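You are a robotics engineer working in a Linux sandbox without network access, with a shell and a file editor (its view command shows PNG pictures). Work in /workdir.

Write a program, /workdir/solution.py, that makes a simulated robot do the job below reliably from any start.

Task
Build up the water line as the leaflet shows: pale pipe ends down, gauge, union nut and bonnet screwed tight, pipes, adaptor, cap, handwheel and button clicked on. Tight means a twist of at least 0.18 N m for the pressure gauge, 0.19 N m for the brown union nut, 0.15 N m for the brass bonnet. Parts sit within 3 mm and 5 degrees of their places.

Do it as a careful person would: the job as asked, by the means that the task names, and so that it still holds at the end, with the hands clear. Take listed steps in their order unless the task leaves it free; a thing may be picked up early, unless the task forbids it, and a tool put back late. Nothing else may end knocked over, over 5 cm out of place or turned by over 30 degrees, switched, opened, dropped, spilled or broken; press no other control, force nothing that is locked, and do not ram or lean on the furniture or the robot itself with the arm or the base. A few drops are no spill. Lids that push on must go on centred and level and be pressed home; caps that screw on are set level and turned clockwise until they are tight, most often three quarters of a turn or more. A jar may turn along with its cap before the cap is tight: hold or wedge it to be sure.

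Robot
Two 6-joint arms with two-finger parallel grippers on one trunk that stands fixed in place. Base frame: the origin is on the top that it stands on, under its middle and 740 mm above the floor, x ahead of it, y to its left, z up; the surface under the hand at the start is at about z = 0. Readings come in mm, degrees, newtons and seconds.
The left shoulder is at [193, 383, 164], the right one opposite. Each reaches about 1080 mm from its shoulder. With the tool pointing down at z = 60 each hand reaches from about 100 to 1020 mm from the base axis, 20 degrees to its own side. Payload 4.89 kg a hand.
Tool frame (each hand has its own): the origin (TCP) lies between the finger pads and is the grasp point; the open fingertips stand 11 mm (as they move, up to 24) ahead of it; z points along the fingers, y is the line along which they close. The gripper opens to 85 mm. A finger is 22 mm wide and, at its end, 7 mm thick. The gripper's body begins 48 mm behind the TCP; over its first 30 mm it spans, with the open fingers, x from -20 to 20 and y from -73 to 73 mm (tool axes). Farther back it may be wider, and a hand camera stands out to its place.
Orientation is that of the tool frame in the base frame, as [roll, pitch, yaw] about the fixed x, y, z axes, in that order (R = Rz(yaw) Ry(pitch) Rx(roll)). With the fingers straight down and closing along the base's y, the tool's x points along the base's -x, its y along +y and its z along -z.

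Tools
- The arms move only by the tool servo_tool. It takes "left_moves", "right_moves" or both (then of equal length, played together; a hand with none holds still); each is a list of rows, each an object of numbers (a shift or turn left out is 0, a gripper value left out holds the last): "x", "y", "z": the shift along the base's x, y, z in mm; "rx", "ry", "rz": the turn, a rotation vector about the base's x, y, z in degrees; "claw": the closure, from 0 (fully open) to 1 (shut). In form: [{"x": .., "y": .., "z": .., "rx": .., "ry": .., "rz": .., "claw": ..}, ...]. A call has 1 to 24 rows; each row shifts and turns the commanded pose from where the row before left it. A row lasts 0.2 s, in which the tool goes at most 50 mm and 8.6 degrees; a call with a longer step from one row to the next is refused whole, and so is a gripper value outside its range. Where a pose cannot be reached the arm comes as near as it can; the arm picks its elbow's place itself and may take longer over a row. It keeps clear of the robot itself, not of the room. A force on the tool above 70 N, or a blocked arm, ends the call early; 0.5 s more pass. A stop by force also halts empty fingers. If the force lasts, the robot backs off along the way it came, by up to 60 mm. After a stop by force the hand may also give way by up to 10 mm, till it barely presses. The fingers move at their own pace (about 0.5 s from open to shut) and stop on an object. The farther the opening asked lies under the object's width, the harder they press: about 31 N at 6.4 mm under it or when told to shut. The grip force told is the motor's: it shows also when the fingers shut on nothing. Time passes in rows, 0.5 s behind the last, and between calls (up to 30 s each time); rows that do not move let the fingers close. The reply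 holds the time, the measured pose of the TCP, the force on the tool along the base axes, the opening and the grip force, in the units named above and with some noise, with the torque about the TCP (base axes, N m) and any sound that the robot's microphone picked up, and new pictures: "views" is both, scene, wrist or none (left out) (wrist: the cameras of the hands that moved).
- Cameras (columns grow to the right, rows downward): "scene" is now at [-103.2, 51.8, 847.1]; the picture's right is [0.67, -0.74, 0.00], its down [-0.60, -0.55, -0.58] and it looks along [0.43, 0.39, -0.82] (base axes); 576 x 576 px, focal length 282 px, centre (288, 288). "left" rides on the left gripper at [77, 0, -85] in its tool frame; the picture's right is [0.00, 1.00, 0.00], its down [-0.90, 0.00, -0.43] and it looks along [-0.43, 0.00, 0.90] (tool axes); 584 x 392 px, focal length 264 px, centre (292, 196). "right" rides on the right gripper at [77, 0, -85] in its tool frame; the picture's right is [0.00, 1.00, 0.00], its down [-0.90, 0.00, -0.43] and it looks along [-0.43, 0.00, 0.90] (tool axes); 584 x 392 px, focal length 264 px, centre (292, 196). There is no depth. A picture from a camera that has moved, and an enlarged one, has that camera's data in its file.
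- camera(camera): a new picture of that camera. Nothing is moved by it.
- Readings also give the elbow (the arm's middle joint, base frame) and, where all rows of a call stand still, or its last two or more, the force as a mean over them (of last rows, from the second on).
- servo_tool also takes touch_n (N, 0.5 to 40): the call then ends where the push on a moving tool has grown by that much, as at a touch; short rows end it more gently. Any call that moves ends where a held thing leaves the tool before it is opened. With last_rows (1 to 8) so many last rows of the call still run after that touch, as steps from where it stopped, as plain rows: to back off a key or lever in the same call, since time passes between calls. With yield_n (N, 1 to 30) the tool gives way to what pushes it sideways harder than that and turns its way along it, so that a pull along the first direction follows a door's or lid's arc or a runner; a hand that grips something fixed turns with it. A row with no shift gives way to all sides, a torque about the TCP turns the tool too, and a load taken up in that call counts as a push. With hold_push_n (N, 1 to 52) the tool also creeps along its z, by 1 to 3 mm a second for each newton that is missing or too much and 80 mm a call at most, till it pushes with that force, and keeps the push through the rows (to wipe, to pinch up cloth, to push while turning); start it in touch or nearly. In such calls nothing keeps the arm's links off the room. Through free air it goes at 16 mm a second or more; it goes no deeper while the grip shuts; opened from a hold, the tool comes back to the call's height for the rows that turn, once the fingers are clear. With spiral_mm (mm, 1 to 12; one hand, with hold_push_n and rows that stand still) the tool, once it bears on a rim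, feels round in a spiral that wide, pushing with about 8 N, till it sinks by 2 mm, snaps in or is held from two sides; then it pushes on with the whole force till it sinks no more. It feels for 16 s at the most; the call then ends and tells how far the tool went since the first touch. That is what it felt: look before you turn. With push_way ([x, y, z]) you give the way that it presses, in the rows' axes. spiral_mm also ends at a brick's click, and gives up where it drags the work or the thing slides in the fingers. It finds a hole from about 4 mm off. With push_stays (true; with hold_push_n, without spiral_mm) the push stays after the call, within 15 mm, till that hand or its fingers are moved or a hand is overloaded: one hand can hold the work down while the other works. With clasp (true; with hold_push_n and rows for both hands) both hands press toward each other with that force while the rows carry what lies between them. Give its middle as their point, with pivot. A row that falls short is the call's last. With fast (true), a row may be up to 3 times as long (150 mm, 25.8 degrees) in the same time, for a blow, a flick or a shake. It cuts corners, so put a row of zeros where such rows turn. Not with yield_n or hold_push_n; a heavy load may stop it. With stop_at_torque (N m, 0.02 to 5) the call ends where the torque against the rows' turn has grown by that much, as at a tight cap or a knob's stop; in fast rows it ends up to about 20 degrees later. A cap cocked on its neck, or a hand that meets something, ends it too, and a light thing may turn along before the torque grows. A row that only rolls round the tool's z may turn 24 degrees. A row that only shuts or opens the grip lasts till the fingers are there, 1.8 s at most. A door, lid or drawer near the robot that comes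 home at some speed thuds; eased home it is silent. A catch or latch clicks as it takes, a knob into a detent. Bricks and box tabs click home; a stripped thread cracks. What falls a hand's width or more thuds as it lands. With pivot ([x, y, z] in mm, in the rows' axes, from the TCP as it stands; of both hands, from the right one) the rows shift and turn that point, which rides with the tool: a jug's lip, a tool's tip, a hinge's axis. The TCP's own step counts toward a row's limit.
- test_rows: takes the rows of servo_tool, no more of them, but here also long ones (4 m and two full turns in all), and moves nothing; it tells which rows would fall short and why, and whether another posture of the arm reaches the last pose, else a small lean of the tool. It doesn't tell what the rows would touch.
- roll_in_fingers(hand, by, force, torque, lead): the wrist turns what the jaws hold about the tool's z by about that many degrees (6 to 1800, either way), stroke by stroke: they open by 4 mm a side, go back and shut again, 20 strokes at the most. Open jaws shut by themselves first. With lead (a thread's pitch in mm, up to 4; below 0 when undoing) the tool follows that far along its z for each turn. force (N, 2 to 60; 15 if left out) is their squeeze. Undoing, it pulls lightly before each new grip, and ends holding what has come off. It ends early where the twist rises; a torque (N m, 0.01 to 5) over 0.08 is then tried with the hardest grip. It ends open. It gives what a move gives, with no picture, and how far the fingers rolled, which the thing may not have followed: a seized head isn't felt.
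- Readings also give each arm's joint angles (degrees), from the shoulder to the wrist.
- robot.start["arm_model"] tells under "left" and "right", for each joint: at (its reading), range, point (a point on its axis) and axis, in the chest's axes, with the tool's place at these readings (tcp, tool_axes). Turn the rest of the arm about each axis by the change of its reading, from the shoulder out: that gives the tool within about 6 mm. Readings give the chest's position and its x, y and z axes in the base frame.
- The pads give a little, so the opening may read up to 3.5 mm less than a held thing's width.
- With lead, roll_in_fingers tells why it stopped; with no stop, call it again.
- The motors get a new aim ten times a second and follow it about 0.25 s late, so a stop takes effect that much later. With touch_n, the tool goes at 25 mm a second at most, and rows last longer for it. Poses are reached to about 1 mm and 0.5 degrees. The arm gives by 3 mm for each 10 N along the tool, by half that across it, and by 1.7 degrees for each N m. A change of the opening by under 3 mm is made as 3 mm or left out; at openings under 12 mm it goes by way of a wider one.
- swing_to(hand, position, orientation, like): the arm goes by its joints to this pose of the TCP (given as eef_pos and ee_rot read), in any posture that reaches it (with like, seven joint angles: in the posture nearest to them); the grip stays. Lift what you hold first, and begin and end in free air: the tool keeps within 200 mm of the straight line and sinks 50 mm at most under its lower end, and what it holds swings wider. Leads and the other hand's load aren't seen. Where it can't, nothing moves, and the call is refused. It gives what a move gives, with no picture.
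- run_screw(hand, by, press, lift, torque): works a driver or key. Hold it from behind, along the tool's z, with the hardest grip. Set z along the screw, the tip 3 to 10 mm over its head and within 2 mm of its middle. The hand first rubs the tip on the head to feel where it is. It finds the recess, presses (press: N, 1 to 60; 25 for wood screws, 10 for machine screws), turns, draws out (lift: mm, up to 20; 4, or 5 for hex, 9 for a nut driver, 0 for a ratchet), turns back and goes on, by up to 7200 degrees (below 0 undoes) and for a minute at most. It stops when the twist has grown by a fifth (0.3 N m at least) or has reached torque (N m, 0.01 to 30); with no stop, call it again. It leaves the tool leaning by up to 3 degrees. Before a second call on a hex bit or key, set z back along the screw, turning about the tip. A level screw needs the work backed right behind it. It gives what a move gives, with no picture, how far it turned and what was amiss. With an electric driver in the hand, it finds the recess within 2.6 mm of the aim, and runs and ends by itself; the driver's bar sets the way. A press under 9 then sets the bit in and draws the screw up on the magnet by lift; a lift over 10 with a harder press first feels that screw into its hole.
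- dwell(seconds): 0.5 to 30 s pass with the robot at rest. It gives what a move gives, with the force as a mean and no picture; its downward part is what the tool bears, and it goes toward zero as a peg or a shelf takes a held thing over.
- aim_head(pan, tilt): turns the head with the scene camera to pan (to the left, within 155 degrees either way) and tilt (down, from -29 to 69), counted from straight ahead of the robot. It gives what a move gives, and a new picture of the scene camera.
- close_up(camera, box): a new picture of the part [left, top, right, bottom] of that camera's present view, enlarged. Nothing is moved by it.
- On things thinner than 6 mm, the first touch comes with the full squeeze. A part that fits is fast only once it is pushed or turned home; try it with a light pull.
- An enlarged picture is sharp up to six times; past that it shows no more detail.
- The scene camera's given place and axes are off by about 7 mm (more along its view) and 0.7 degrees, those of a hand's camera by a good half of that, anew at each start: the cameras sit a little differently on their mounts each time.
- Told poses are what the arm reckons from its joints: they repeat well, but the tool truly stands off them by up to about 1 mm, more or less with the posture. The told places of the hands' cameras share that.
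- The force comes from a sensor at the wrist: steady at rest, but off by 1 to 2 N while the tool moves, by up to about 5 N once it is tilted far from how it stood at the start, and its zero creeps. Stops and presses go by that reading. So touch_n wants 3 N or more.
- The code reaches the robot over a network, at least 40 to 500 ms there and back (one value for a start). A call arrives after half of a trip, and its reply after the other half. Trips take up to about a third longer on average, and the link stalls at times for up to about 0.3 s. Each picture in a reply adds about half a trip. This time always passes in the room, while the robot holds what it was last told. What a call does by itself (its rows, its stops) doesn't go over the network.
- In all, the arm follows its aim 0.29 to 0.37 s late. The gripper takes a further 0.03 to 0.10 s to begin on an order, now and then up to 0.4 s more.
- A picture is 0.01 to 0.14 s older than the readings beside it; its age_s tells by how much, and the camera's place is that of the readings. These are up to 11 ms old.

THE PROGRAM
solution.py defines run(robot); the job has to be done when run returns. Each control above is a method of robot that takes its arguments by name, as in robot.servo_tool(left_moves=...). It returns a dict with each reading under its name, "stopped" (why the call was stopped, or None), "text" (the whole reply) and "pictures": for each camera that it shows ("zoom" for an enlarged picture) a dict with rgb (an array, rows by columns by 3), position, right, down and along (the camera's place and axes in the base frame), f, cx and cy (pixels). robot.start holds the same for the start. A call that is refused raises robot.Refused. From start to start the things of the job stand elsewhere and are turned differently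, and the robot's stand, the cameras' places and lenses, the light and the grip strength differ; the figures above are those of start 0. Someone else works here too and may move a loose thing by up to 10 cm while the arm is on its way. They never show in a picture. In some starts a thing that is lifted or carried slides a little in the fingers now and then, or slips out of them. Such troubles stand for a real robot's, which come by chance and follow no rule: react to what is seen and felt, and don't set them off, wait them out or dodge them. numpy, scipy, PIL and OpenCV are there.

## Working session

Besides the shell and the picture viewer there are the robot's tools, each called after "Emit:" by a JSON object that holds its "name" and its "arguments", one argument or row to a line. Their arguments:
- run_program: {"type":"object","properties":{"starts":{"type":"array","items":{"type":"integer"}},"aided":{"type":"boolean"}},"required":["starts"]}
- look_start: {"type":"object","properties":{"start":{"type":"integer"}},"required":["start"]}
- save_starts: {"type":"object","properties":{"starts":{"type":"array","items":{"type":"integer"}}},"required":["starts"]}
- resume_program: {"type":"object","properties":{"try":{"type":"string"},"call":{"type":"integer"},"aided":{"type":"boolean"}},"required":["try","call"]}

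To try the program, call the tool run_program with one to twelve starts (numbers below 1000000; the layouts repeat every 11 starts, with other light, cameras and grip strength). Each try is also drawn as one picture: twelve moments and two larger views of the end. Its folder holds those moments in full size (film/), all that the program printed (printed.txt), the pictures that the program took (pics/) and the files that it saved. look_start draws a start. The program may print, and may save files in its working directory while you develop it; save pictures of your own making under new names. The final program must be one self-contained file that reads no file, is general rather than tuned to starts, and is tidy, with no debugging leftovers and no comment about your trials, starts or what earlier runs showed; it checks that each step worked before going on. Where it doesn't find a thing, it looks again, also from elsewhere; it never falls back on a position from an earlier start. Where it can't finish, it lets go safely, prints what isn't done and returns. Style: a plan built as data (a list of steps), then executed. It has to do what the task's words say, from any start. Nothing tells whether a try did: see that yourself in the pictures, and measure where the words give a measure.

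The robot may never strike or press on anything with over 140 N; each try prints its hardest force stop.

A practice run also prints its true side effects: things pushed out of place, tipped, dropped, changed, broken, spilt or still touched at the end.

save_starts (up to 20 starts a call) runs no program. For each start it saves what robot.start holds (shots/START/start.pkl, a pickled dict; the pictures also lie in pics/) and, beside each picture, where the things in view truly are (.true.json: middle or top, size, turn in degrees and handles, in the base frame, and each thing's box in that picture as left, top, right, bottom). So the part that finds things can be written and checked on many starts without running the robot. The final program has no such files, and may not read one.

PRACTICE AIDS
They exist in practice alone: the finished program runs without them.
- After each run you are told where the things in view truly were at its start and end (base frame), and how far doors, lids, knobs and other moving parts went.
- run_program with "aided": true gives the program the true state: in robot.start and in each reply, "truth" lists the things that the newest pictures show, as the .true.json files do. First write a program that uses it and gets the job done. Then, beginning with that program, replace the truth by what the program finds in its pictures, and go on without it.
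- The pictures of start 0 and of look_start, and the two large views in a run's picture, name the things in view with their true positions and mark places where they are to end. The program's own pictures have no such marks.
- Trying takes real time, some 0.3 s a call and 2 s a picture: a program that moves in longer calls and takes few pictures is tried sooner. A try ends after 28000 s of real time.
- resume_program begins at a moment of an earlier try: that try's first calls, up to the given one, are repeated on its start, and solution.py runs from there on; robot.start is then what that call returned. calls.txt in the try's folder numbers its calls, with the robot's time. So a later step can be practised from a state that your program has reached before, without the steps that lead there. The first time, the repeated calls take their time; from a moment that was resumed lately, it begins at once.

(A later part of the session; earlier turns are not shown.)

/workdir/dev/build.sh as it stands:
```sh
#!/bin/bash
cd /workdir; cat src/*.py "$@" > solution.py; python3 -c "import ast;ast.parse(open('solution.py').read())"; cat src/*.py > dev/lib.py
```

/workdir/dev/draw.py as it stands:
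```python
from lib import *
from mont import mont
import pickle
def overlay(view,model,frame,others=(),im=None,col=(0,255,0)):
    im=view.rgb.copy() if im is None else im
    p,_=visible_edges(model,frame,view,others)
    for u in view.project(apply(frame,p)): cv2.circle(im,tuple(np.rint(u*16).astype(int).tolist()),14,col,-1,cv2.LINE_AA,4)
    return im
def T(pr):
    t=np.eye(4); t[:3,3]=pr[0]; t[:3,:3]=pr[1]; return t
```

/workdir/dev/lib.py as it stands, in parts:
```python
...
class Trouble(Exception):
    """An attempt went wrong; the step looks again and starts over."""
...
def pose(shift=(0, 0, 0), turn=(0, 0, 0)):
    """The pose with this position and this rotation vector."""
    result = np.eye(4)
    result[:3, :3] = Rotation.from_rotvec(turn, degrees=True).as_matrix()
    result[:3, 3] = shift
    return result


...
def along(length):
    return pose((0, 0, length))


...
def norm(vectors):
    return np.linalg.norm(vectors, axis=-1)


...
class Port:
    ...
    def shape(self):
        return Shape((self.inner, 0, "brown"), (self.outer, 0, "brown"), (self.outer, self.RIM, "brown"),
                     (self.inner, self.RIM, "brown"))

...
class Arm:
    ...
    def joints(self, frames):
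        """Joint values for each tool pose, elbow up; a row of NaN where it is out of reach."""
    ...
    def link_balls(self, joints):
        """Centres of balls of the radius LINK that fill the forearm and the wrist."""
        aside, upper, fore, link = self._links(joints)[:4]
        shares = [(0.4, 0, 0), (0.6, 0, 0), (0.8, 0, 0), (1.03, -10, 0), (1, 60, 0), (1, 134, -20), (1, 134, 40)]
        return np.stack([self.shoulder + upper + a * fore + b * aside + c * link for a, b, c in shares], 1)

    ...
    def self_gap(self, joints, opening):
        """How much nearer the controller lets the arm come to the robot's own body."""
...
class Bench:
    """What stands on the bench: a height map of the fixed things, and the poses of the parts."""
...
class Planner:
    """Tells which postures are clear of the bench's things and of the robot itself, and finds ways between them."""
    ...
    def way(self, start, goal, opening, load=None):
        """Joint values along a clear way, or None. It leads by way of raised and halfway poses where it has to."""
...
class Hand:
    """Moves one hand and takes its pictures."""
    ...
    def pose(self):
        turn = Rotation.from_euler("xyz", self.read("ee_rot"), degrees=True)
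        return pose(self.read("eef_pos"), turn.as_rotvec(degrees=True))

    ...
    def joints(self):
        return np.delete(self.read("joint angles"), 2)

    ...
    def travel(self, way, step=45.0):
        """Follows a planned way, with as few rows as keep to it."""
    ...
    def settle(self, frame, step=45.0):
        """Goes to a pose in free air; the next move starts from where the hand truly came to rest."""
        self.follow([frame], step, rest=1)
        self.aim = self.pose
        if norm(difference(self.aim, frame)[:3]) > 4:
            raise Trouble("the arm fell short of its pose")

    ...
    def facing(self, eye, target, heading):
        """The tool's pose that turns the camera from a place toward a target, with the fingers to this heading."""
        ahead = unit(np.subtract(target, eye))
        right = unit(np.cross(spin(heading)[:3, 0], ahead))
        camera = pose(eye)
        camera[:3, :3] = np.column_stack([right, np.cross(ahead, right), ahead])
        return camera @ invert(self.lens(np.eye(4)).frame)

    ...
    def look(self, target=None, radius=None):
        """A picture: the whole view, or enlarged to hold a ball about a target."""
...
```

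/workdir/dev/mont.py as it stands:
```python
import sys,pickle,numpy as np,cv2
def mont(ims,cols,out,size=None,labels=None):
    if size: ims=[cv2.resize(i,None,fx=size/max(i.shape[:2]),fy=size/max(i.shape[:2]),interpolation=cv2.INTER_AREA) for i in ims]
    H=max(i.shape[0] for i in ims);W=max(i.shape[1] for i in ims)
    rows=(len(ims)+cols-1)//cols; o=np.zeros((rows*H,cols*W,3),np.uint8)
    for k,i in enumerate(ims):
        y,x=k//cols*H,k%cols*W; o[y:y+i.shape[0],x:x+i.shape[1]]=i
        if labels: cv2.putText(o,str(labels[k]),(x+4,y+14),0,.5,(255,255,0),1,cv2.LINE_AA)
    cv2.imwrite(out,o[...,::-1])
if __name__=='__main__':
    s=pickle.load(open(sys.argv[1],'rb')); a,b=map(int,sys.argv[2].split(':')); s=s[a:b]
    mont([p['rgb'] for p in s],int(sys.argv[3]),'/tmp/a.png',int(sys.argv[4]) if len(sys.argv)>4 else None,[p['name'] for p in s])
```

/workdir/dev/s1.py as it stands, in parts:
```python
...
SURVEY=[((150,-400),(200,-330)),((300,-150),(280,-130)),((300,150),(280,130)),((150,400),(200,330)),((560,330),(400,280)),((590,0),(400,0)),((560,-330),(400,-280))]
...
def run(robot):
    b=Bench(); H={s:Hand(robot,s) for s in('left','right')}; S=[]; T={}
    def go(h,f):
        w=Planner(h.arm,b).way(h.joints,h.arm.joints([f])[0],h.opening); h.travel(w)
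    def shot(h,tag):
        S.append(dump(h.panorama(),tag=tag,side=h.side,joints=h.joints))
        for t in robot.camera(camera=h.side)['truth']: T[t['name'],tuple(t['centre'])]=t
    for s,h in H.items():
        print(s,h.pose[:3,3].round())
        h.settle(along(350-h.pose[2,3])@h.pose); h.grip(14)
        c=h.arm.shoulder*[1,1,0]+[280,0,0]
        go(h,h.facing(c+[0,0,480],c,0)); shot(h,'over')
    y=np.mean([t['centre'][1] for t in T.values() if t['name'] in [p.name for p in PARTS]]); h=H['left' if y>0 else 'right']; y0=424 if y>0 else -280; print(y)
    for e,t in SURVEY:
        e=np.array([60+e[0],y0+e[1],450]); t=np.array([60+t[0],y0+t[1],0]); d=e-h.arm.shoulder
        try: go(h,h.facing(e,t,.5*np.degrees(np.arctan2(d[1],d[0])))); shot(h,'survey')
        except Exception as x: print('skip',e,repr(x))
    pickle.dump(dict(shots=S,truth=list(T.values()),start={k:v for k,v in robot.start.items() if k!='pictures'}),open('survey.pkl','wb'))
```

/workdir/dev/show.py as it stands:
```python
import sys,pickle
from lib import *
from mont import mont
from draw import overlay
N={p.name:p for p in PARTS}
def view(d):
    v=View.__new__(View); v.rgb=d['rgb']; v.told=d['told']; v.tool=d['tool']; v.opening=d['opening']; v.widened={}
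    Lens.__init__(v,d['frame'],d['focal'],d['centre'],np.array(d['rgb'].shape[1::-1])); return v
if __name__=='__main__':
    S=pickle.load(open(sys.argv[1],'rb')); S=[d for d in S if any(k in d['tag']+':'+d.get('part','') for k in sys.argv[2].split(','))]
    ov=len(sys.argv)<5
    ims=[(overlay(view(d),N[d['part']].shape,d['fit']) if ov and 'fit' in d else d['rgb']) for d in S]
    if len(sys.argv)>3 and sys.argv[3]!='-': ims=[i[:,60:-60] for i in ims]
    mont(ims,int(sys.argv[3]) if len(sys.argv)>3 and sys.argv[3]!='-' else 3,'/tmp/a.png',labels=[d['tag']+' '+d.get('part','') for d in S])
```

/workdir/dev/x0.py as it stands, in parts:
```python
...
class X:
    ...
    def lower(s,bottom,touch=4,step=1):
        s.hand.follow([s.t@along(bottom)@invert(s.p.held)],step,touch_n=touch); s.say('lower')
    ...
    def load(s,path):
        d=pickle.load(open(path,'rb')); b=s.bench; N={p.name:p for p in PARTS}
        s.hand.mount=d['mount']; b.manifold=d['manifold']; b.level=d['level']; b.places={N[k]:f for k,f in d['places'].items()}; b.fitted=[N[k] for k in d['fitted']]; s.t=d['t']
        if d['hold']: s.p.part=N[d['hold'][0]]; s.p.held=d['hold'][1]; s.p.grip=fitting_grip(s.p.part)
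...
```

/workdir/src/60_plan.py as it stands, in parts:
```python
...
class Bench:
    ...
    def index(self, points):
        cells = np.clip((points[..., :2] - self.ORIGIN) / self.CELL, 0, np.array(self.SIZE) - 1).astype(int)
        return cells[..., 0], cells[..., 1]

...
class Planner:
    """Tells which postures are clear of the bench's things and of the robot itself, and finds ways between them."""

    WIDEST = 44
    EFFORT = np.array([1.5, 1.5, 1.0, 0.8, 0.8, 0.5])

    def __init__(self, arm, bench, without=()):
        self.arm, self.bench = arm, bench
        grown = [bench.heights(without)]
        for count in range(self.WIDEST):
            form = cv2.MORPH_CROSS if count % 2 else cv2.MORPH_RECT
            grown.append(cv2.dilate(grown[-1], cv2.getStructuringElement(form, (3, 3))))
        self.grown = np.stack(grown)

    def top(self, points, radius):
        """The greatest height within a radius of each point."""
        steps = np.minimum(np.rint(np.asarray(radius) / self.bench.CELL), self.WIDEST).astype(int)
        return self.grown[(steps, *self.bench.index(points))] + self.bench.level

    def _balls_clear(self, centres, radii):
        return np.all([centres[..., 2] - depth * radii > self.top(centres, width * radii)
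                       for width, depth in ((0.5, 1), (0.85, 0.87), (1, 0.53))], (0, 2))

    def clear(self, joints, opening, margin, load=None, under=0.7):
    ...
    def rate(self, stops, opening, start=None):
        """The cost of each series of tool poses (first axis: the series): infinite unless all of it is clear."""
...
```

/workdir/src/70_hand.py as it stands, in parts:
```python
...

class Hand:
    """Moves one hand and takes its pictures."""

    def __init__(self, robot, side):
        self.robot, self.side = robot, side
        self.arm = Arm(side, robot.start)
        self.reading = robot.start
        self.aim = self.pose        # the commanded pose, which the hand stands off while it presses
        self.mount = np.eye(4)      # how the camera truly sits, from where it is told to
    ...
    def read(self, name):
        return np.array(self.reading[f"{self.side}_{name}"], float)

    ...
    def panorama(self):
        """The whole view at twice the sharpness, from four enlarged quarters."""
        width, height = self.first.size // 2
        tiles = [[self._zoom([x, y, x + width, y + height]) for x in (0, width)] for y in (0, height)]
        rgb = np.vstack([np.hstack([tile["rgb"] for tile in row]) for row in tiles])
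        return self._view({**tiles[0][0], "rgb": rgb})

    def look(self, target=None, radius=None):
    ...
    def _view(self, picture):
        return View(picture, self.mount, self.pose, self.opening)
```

View /tmp/a.png

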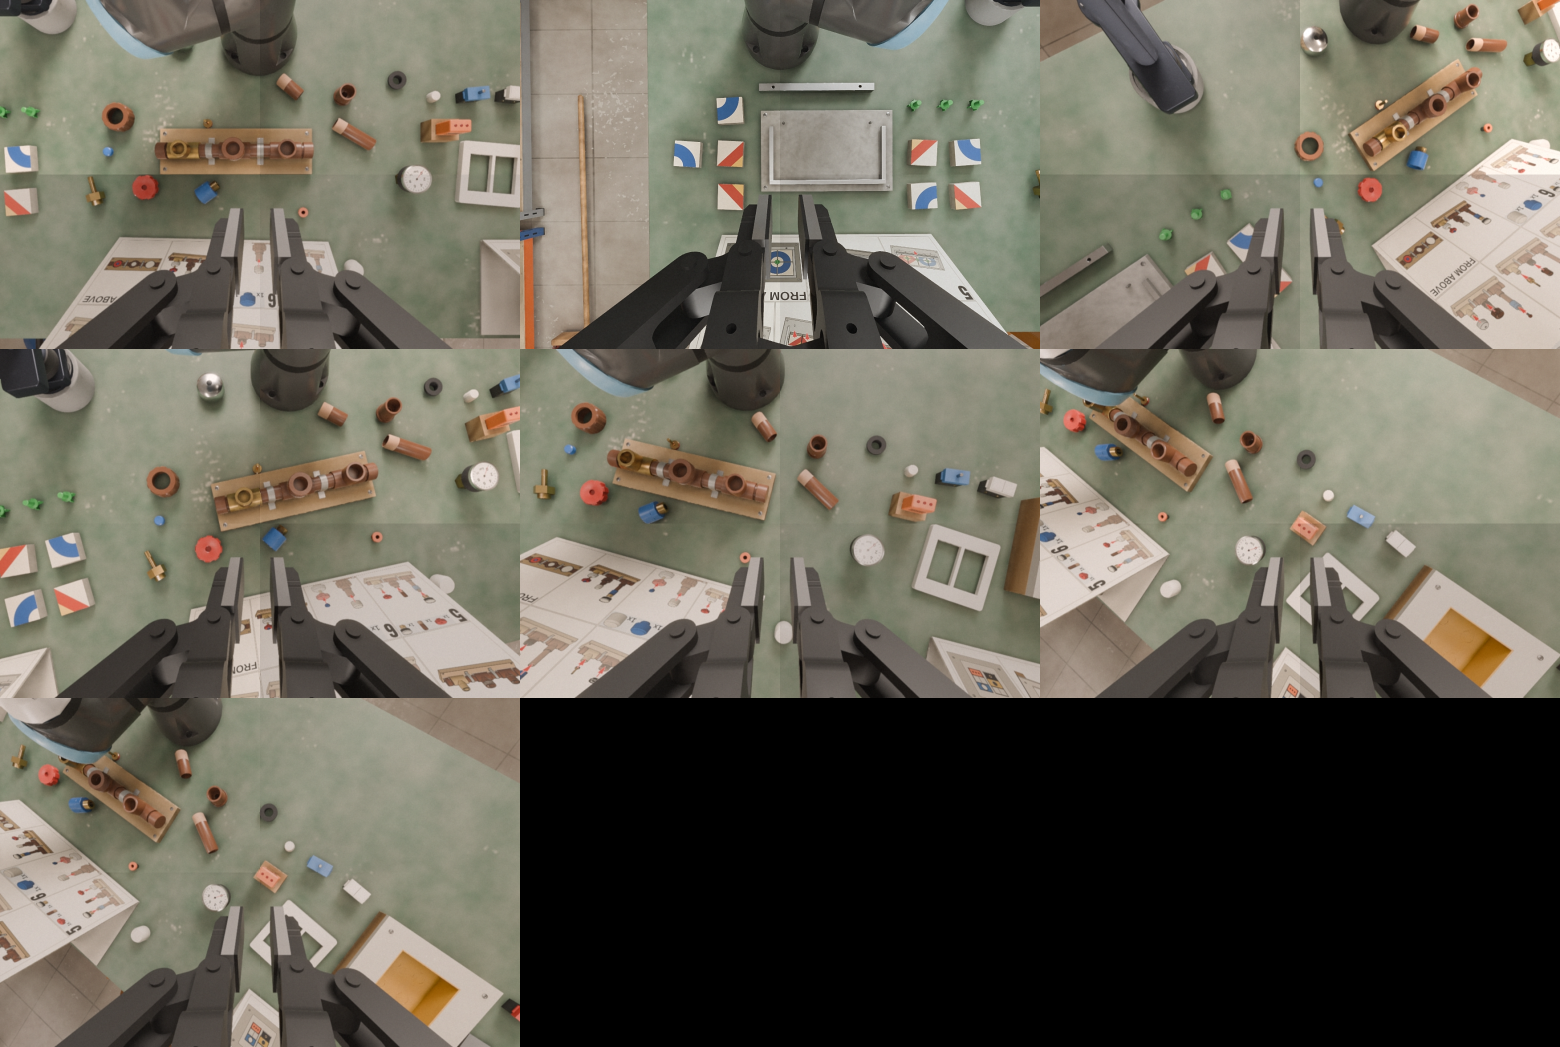

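```bash
cd /workdir; ls runs/025_start0/film; python3 - <<'E'
import cv2,glob,numpy as np
f=sorted(glob.glob('runs/025_start0/film/*'))
ims=[cv2.imread(x) for x in (f[-5],f[-1])]; ims=[cv2.resize(i,(720,int(720*i.shape[0]/i.shape[1]))) for i in ims]
h=min(i.shape[0] for i in ims); cv2.imwrite('/tmp/a.png',np.hstack([i[:h] for i in ims]))
E
```

```text
00_0s.png
01_7s.png
02_13s.png
03_18s.png
04_24s.png
05_30s.png
06_30s.png
07_36s.png
08_43s.png
09_48s.png
10_56s.png
11_58s.png
```

View /tmp/a.png

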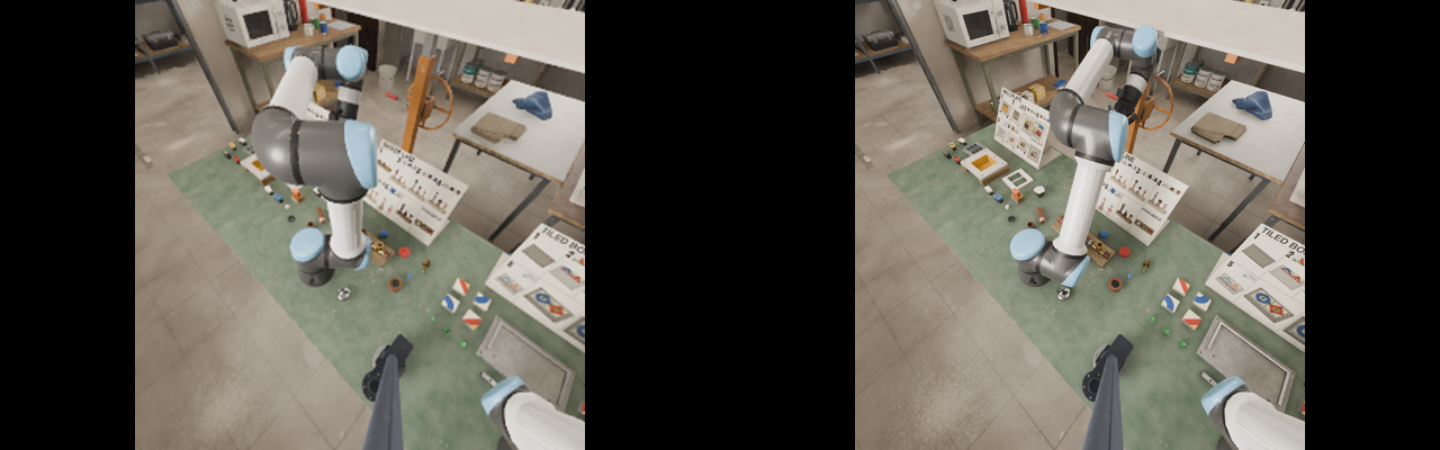

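```bash
cd /workdir; cat > dev/s2.py <<'E'
import pickle
def dump(v,**k): return dict(rgb=v.rgb,told=v.told,frame=v.frame,focal=v.focal,centre=v.centre,tool=v.tool,opening=v.opening,**k)
def run(robot):
    b=Bench(); h=Hand(robot,'left'); S=[]
    h.settle(along(350-h.pose[2,3])@h.pose)
    for e in([250,700,500],[250,700,760]):
        f=h.facing(np.array(e),np.array(e)+[500,0,-60],0); q=h.arm.joints([f])[0]; print(q,f[:3,3])
        try:
            if np.isnan(q[0]): raise Trouble('ik')
            h.travel(Planner(h.arm,b).way(h.joints,q,85)); S.append(dump(h.look()))
        except Exception as x: print(repr(x))
    pickle.dump(S,open('s.pkl','wb'))
E
dev/build.sh dev/s2.py; cd dev; python3 - <<'E'
from lib import *
import pickle
class R: start=pickle.load(open('../shots/0/start.pkl','rb'))
h=Hand(R,'left')
for e in([250,700,500],[250,700,760],[350,650,500],[400,600,600],[300,800,600]):
  for dz in(-60,-150,-250):
    f=h.facing(np.array(e),np.array(e)+[500,0,dz],0); q=h.arm.joints([f]); print(e,dz,q.round(),h.arm.self_gap(q,85).round(),h.arm.link_balls(q)[0,:,2].min().round())
E
```

```text
[250, 700, 500] -60 [[ -98.  -29.   99.   59.   33. -104.]] [190.] 590.0
[250, 700, 500] -150 [[-92. -27.  99.  69.  42. -93.]] [182.] 591.0
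[250, 700, 500] -250 [[-86. -26.  98.  76.  52. -85.]] [169.] 594.0
[250, 700, 760] -60 [[ -98.   -4.   33.   18.   33. -104.]] [188.] 724.0
[250, 700, 760] -150 [[-92.  -3.  34.  29.  42. -93.]] [173.] 723.0
[250, 700, 760] -250 [[-86.  -2.  32.  34.  52. -85.]] [154.] 723.0
[350, 650, 500] -60 [[-75. -29. 108. 101.  35. -64.]] [151.] 566.0
[350, 650, 500] -150 [[-70. -26. 104.  99.  46. -62.]] [169.] 579.0
[350, 650, 500] -250 [[-65. -23. 100.  96.  56. -60.]] [153.] 589.0
[400, 600, 600] -60 [[-62. -24.  94. 106.  42. -45.]] [172.] 607.0
[400, 600, 600] -150 [[-57. -20.  88.  99.  51. -46.]] [159.] 621.0
[400, 600, 600] -250 [[-53. -17.  83.  92.  61. -46.]] [144.] 634.0
[300, 800, 600] -60 [[-88. -10.  76.  69.  32. -86.]] [197.] 646.0
[300, 800, 600] -150 [[-84.  -8.  73.  72.  42. -81.]] [181.] 651.0
[300, 800, 600] -250 [[-80.  -6.  70.  72.  53. -77.]] [164.] 655.0
```

Emit:
{"name": "run_program", "arguments": {
  "starts": [0],
  "aided": true
}}

```text
start 0: the program ran to its end; ended at 9 s after 5 calls; force stops 0; side effects: none; picture: runs/026_start0/film.png
truly, at the start (base frame, mm): orange strainer washer middle [411.0, 508.0, 8.0], turned 0.0 degrees; black union gasket middle [147.0, 696.0, 6.0], turned 123.0 degrees; brown union tail middle [179.0, 589.0, 18.0], turned -28.0 degrees; chrome cover dome middle [61.0, 264.0, 12.0], turned 90.0 degrees; long brown pipe middle [256.0, 608.0, 13.0], turned -121.0 degrees; blue adaptor middle [367.0, 322.0, 17.0], turned -54.0 degrees; brass bonnet middle [367.0, 94.0, 13.0], turned -74.0 degrees; brown union nut middle [222.0, 141.0, 12.0], turned -81.0 degrees; pressure gauge middle [344.0, 712.0, 23.0], turned -81.0 degrees; short brown pipe middle [162.0, 482.0, 13.0],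 turned -131.0 degrees; red handwheel middle [361.0, 197.0, 11.0], turned -62.0 degrees; white test cap middle [525.0, 608.0, 13.0], turned 73.0 degrees; orange socket tester middle [250.0, 775.0, 35.0], turned -90.0 degrees; white dimmer knob middle [180.0, 770.0, 8.0], turned -90.0 degrees; blue dimmer module middle [180.0, 840.0, 21.0], turned -85.0 degrees; white cover plate middle [335.0, 885.0, 6.0], turned -95.0 degrees
truly, at the end (base frame, mm): black union gasket middle [147.0, 696.0, 6.0], turned 123.0 degrees; brown union tail middle [179.0, 589.0, 18.0], turned -28.0 degrees; chrome cover dome middle [61.0, 264.0, 12.0], turned 90.0 degrees; blue adaptor middle [367.0, 322.0, 17.0], turned -54.0 degrees; brass bonnet middle [367.0, 94.0, 13.0], turned -74.0 degrees; brown union nut middle [222.0, 141.0, 12.0], turned -81.0 degrees; pressure gauge middle [344.0, 712.0, 23.0], turned -81.0 degrees; red handwheel middle [361.0, 197.0, 11.0], turned -62.0 degrees; white test cap middle [525.0, 608.0, 13.0], turned 73.0 degrees; red cement tile middle [390.0, -55.0, 8.0], turned -85.0 degrees; leaflet middle [563.0, 348.0, 133.0], turned -91.0 degrees; blue cement tile middle [305.0, -55.0, 8.0], turned 94.0 degrees; blue cement tile middle [390.0, -140.0, 8.0], turned 3.0 degrees; red cement tile middle [305.0, -140.0, 8.0], turned 177.0 degrees; green cross spacer middle [210.0, -35.0, 13.0], turned -66.0 degrees; green cross spacer middle [210.0, -95.0, 13.0], turned -78.0 degrees
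[ -97.56916589  -28.50679424   98.92388113   58.67298996   33.06025044
 -103.9474524 ] [362.69722721 699.92215832 519.05358025]
[ -97.56916589   -3.68531927   33.31580181   17.88638561   33.06025044
 -103.9474524 ] [362.69722721 699.92215832 779.05358025]
```

```bash
cd /workdir/dev; python3 - <<'E'
from show import *
import glob
f=sorted(glob.glob('../runs/*_start0/s.pkl'))[-1]; S=pickle.load(open(f,'rb'))
mont([d['rgb'] for d in S],2,'/tmp/a.png')
for d in S: print(d['frame'].round(3))
E
```

```text
[[-4.000e-03  1.170e-01  9.930e-01  2.513e+02]
 [ 1.000e+00  1.000e-03  4.000e-03  6.999e+02]
 [-0.000e+00  9.930e-01 -1.170e-01  4.997e+02]
 [ 0.000e+00  0.000e+00  0.000e+00  1.000e+00]]
[[ 1.000e-03  1.210e-01  9.930e-01  2.506e+02]
 [ 1.000e+00 -2.000e-03 -1.000e-03  7.001e+02]
 [ 2.000e-03  9.930e-01 -1.210e-01  7.595e+02]
 [ 0.000e+00  0.000e+00  0.000e+00  1.000e+00]]
```

View /tmp/a.png

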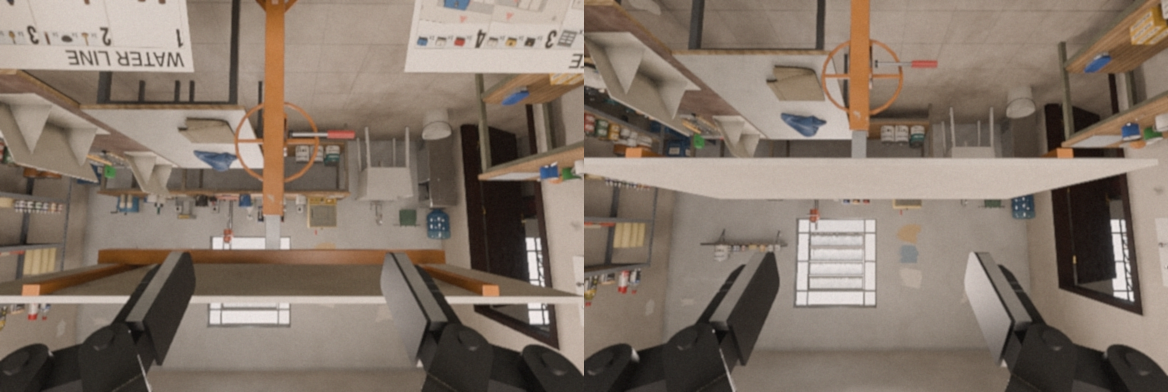

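```bash
cd /workdir
python3 - <<'E'
import json,glob
for n in range(11):
    L=set()
    for f in glob.glob(f'shots/{n}/**/*.true.json',recursive=True):
        d=json.load(open(f)); d=d if isinstance(d,list) else d.get('things',d)
        L|={tuple(t['centre'][:2]) for t in d if t['name']=='leaflet'}
    print(n,sorted(L,key=lambda c:c[1]))
E
```

```text
0 []
1 [(614.0, -980.0)]
2 []
3 []
4 []
5 []
6 []
7 []
8 []
9 []
10 []
```

```bash
cd /workdir; python3 - <<'E'
s=open('src/60_plan.py').read()
s=s.replace('''    WIDEST = 44
''','''    WIDEST = 44
    OVERHEAD = (700, 570)      # the room that is farther ahead and higher than this is not seen, and not entered
''')
s=s.replace('''        return np.all([centres[..., 2] - depth * radii > self.top(centres, width * radii)
                       for width, depth in ((0.5, 1), (0.85, 0.87), (1, 0.53))], (0, 2))
''','''        above = [centres[..., 2] - depth * radii > self.top(centres, width * radii)
                 for width, depth in ((0.5, 1), (0.85, 0.87), (1, 0.53))]
        return np.all(above + [norm(np.maximum(self.OVERHEAD - centres[..., ::2], 0)) > radii], (0, 2))
''')
open('src/60_plan.py','w').write(s)
s=open('src/70_hand.py').read()
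s=s.replace('''        rgb = np.vstack([np.hstack([tile["rgb"] for tile in row]) for row in tiles])
        return self._view({**tiles[0][0], "rgb": rgb})
''','''        rows = [stitch(*(tile["rgb"].swapaxes(0, 1) for tile in row)).swapaxes(0, 1) for row in tiles]
        return self._view({**tiles[0][0], "rgb": stitch(*rows)})
''')
s=s.replace('''class Hand:''','''def stitch(upper, lower):
    """One picture of two, with their exposures evened out along the seam."""
    gain = np.median((upper[-1] + 1.0) / (lower[0] + 1.0)) ** 0.5
    return np.vstack([upper / gain, lower * gain]).astype(np.float32)


class Hand:''')
open('src/70_hand.py','w').write(s)
s=open('dev/s1.py').read()
a=s.index('SURVEY='); b=s.index('def dump')
s=s[:a]+'''SURVEY=[((-120,-380),(-80,-320),-35),((20,-150),(0,-130),-15),((20,150),(0,130),15),((-120,380),(-80,320),35),((290,280),(100,240),180),((290,0),(100,0),150),((290,-280),(100,-240),180)]
'''+s[b:]
s=s.replace("rgb=v.rgb,","rgb=np.clip(v.rgb+.5,0,255).astype(np.uint8),")
s=s.replace("y0=424 if y>0 else -280; print(y)","print(y)\n    L=min([t['centre'] for t in T.values() if t['name']=='leaflet'] or [[590,y]],key=lambda c:abs(c[1]-y)); m=np.array([L[0]-275,L[1] if abs(L[1]-y)<200 else y]); print('leaflet',L)")
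a=s.index("    for e,t in SURVEY"); b=s.index("    pickle.dump")
s=s[:a]+'''    for e,t,hd in SURVEY:
        F=[h.facing(np.r_[m+e,450],np.r_[m+t,0],hd+d) for d in(0,-15,15,-30,30,-45,45,-60,60)]
        c=Planner(h.arm,b).rate(np.array(F)[:,None],14,h.joints)+np.arange(9)*3
        try:
            if not np.isfinite(c.min()): raise Trouble('none')
            go(h,F[c.argmin()]); shot(h,'survey')
        except Exception as x: print('skip',e,repr(x))
'''+s[b:]
open('dev/s1.py','w').write(s)
E
dev/build.sh dev/s1.py
```

```text
(no output)
```

Emit:
{"name": "run_program", "arguments": {
  "starts": [0],
  "aided": true
}}

```text
start 0: the program ran to its end; ended at 78 s after 60 calls; force stops 0; side effects: none; picture: runs/027_start0/film.png
truly, at the start (base frame, mm): orange strainer washer middle [411.0, 508.0, 8.0], turned 0.0 degrees; black union gasket middle [147.0, 696.0, 6.0], turned 123.0 degrees; brown union tail middle [179.0, 589.0, 18.0], turned -28.0 degrees; chrome cover dome middle [61.0, 264.0, 12.0], turned 90.0 degrees; long brown pipe middle [256.0, 608.0, 13.0], turned -121.0 degrees; blue adaptor middle [367.0, 322.0, 17.0], turned -54.0 degrees; brass bonnet middle [367.0, 94.0, 13.0], turned -74.0 degrees; brown union nut middle [222.0, 141.0, 12.0], turned -81.0 degrees; pressure gauge middle [344.0, 712.0, 23.0], turned -81.0 degrees; short brown pipe middle [162.0, 482.0, 13.0], turned -131.0 degrees; red handwheel middle [361.0, 197.0, 11.0], turned -62.0 degrees; white test cap middle [525.0, 608.0, 13.0], turned 73.0 degrees; orange socket tester middle [250.0, 775.0, 35.0], turned -90.0 degrees; white dimmer knob middle [180.0, 770.0, 8.0], turned -90.0 degrees; blue dimmer module middle [180.0, 840.0,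 21.0], turned -85.0 degrees; white cover plate middle [335.0, 885.0, 6.0], turned -95.0 degrees
truly, at the end (base frame, mm): orange strainer washer middle [411.0, 508.0, 8.0], turned 0.0 degrees; black union gasket middle [147.0, 696.0, 6.0], turned 123.0 degrees; brown union tail middle [179.0, 589.0, 18.0], turned -28.0 degrees; chrome cover dome middle [61.0, 264.0, 12.0], turned 90.0 degrees; long brown pipe middle [256.0, 608.0, 13.0], turned -121.0 degrees; blue adaptor middle [367.0, 322.0, 17.0], turned -54.0 degrees; brass bonnet middle [367.0, 94.0, 13.0], turned -74.0 degrees; brown union nut middle [222.0, 141.0, 12.0], turned -81.0 degrees; pressure gauge middle [344.0, 712.0, 23.0], turned -81.0 degrees; short brown pipe middle [162.0, 482.0, 13.0], turned -131.0 degrees; red handwheel middle [361.0, 197.0, 11.0], turned -62.0 degrees; blue index button middle [290.0, 118.0, 7.0], turned -40.0 degrees; leaflet middle [564.0, -330.0, 133.0], turned -90.0 degrees; leaflet middle [563.0, 348.0, 133.0], turned -91.0 degrees; red cement tile middle [390.0, -55.0, 8.0], turned -85.0 degrees; front edge trim middle [175.0, -350.0, 8.0], turned -90.0 degrees
left [298. 772. 276.]
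right [466.  89. 265.]
404.0
leaflet [563.0, 348.0, 133.0]
```

```bash
cd /workdir/dev; python3 - <<'E'
from show import *
import glob
f=sorted(glob.glob('../runs/*_start0/survey.pkl'))[-1]; S=pickle.load(open(f,'rb'))['shots']
mont([d['rgb'] for d in S[-3:]],3,'/tmp/a.png',520)
for d in S: print(d['joints'])
E
```

```text
[-18.8 -11.7  94.4  58.5  98.1 -17. ]
[-18.6 -11.6  94.3  58.5  98.  -16.7]
[55.6 11.6 75.  59.9 88.9 22.1]
[17.6 -4.5 92.9 59.6 90.4  3.4]
[-36.4 -13.8 100.8  59.5  98.7 -19.9]
[-79.6  -6.9  95.   63.5 101.7 -44.1]
[-42.9  -3.   90.6  86.2  84.7 137.1]
[-17.3  -7.7  95.   82.3  77.5 132.7]
[  26.4    8.2   79.2   87.5   95.8 -153.6]
```

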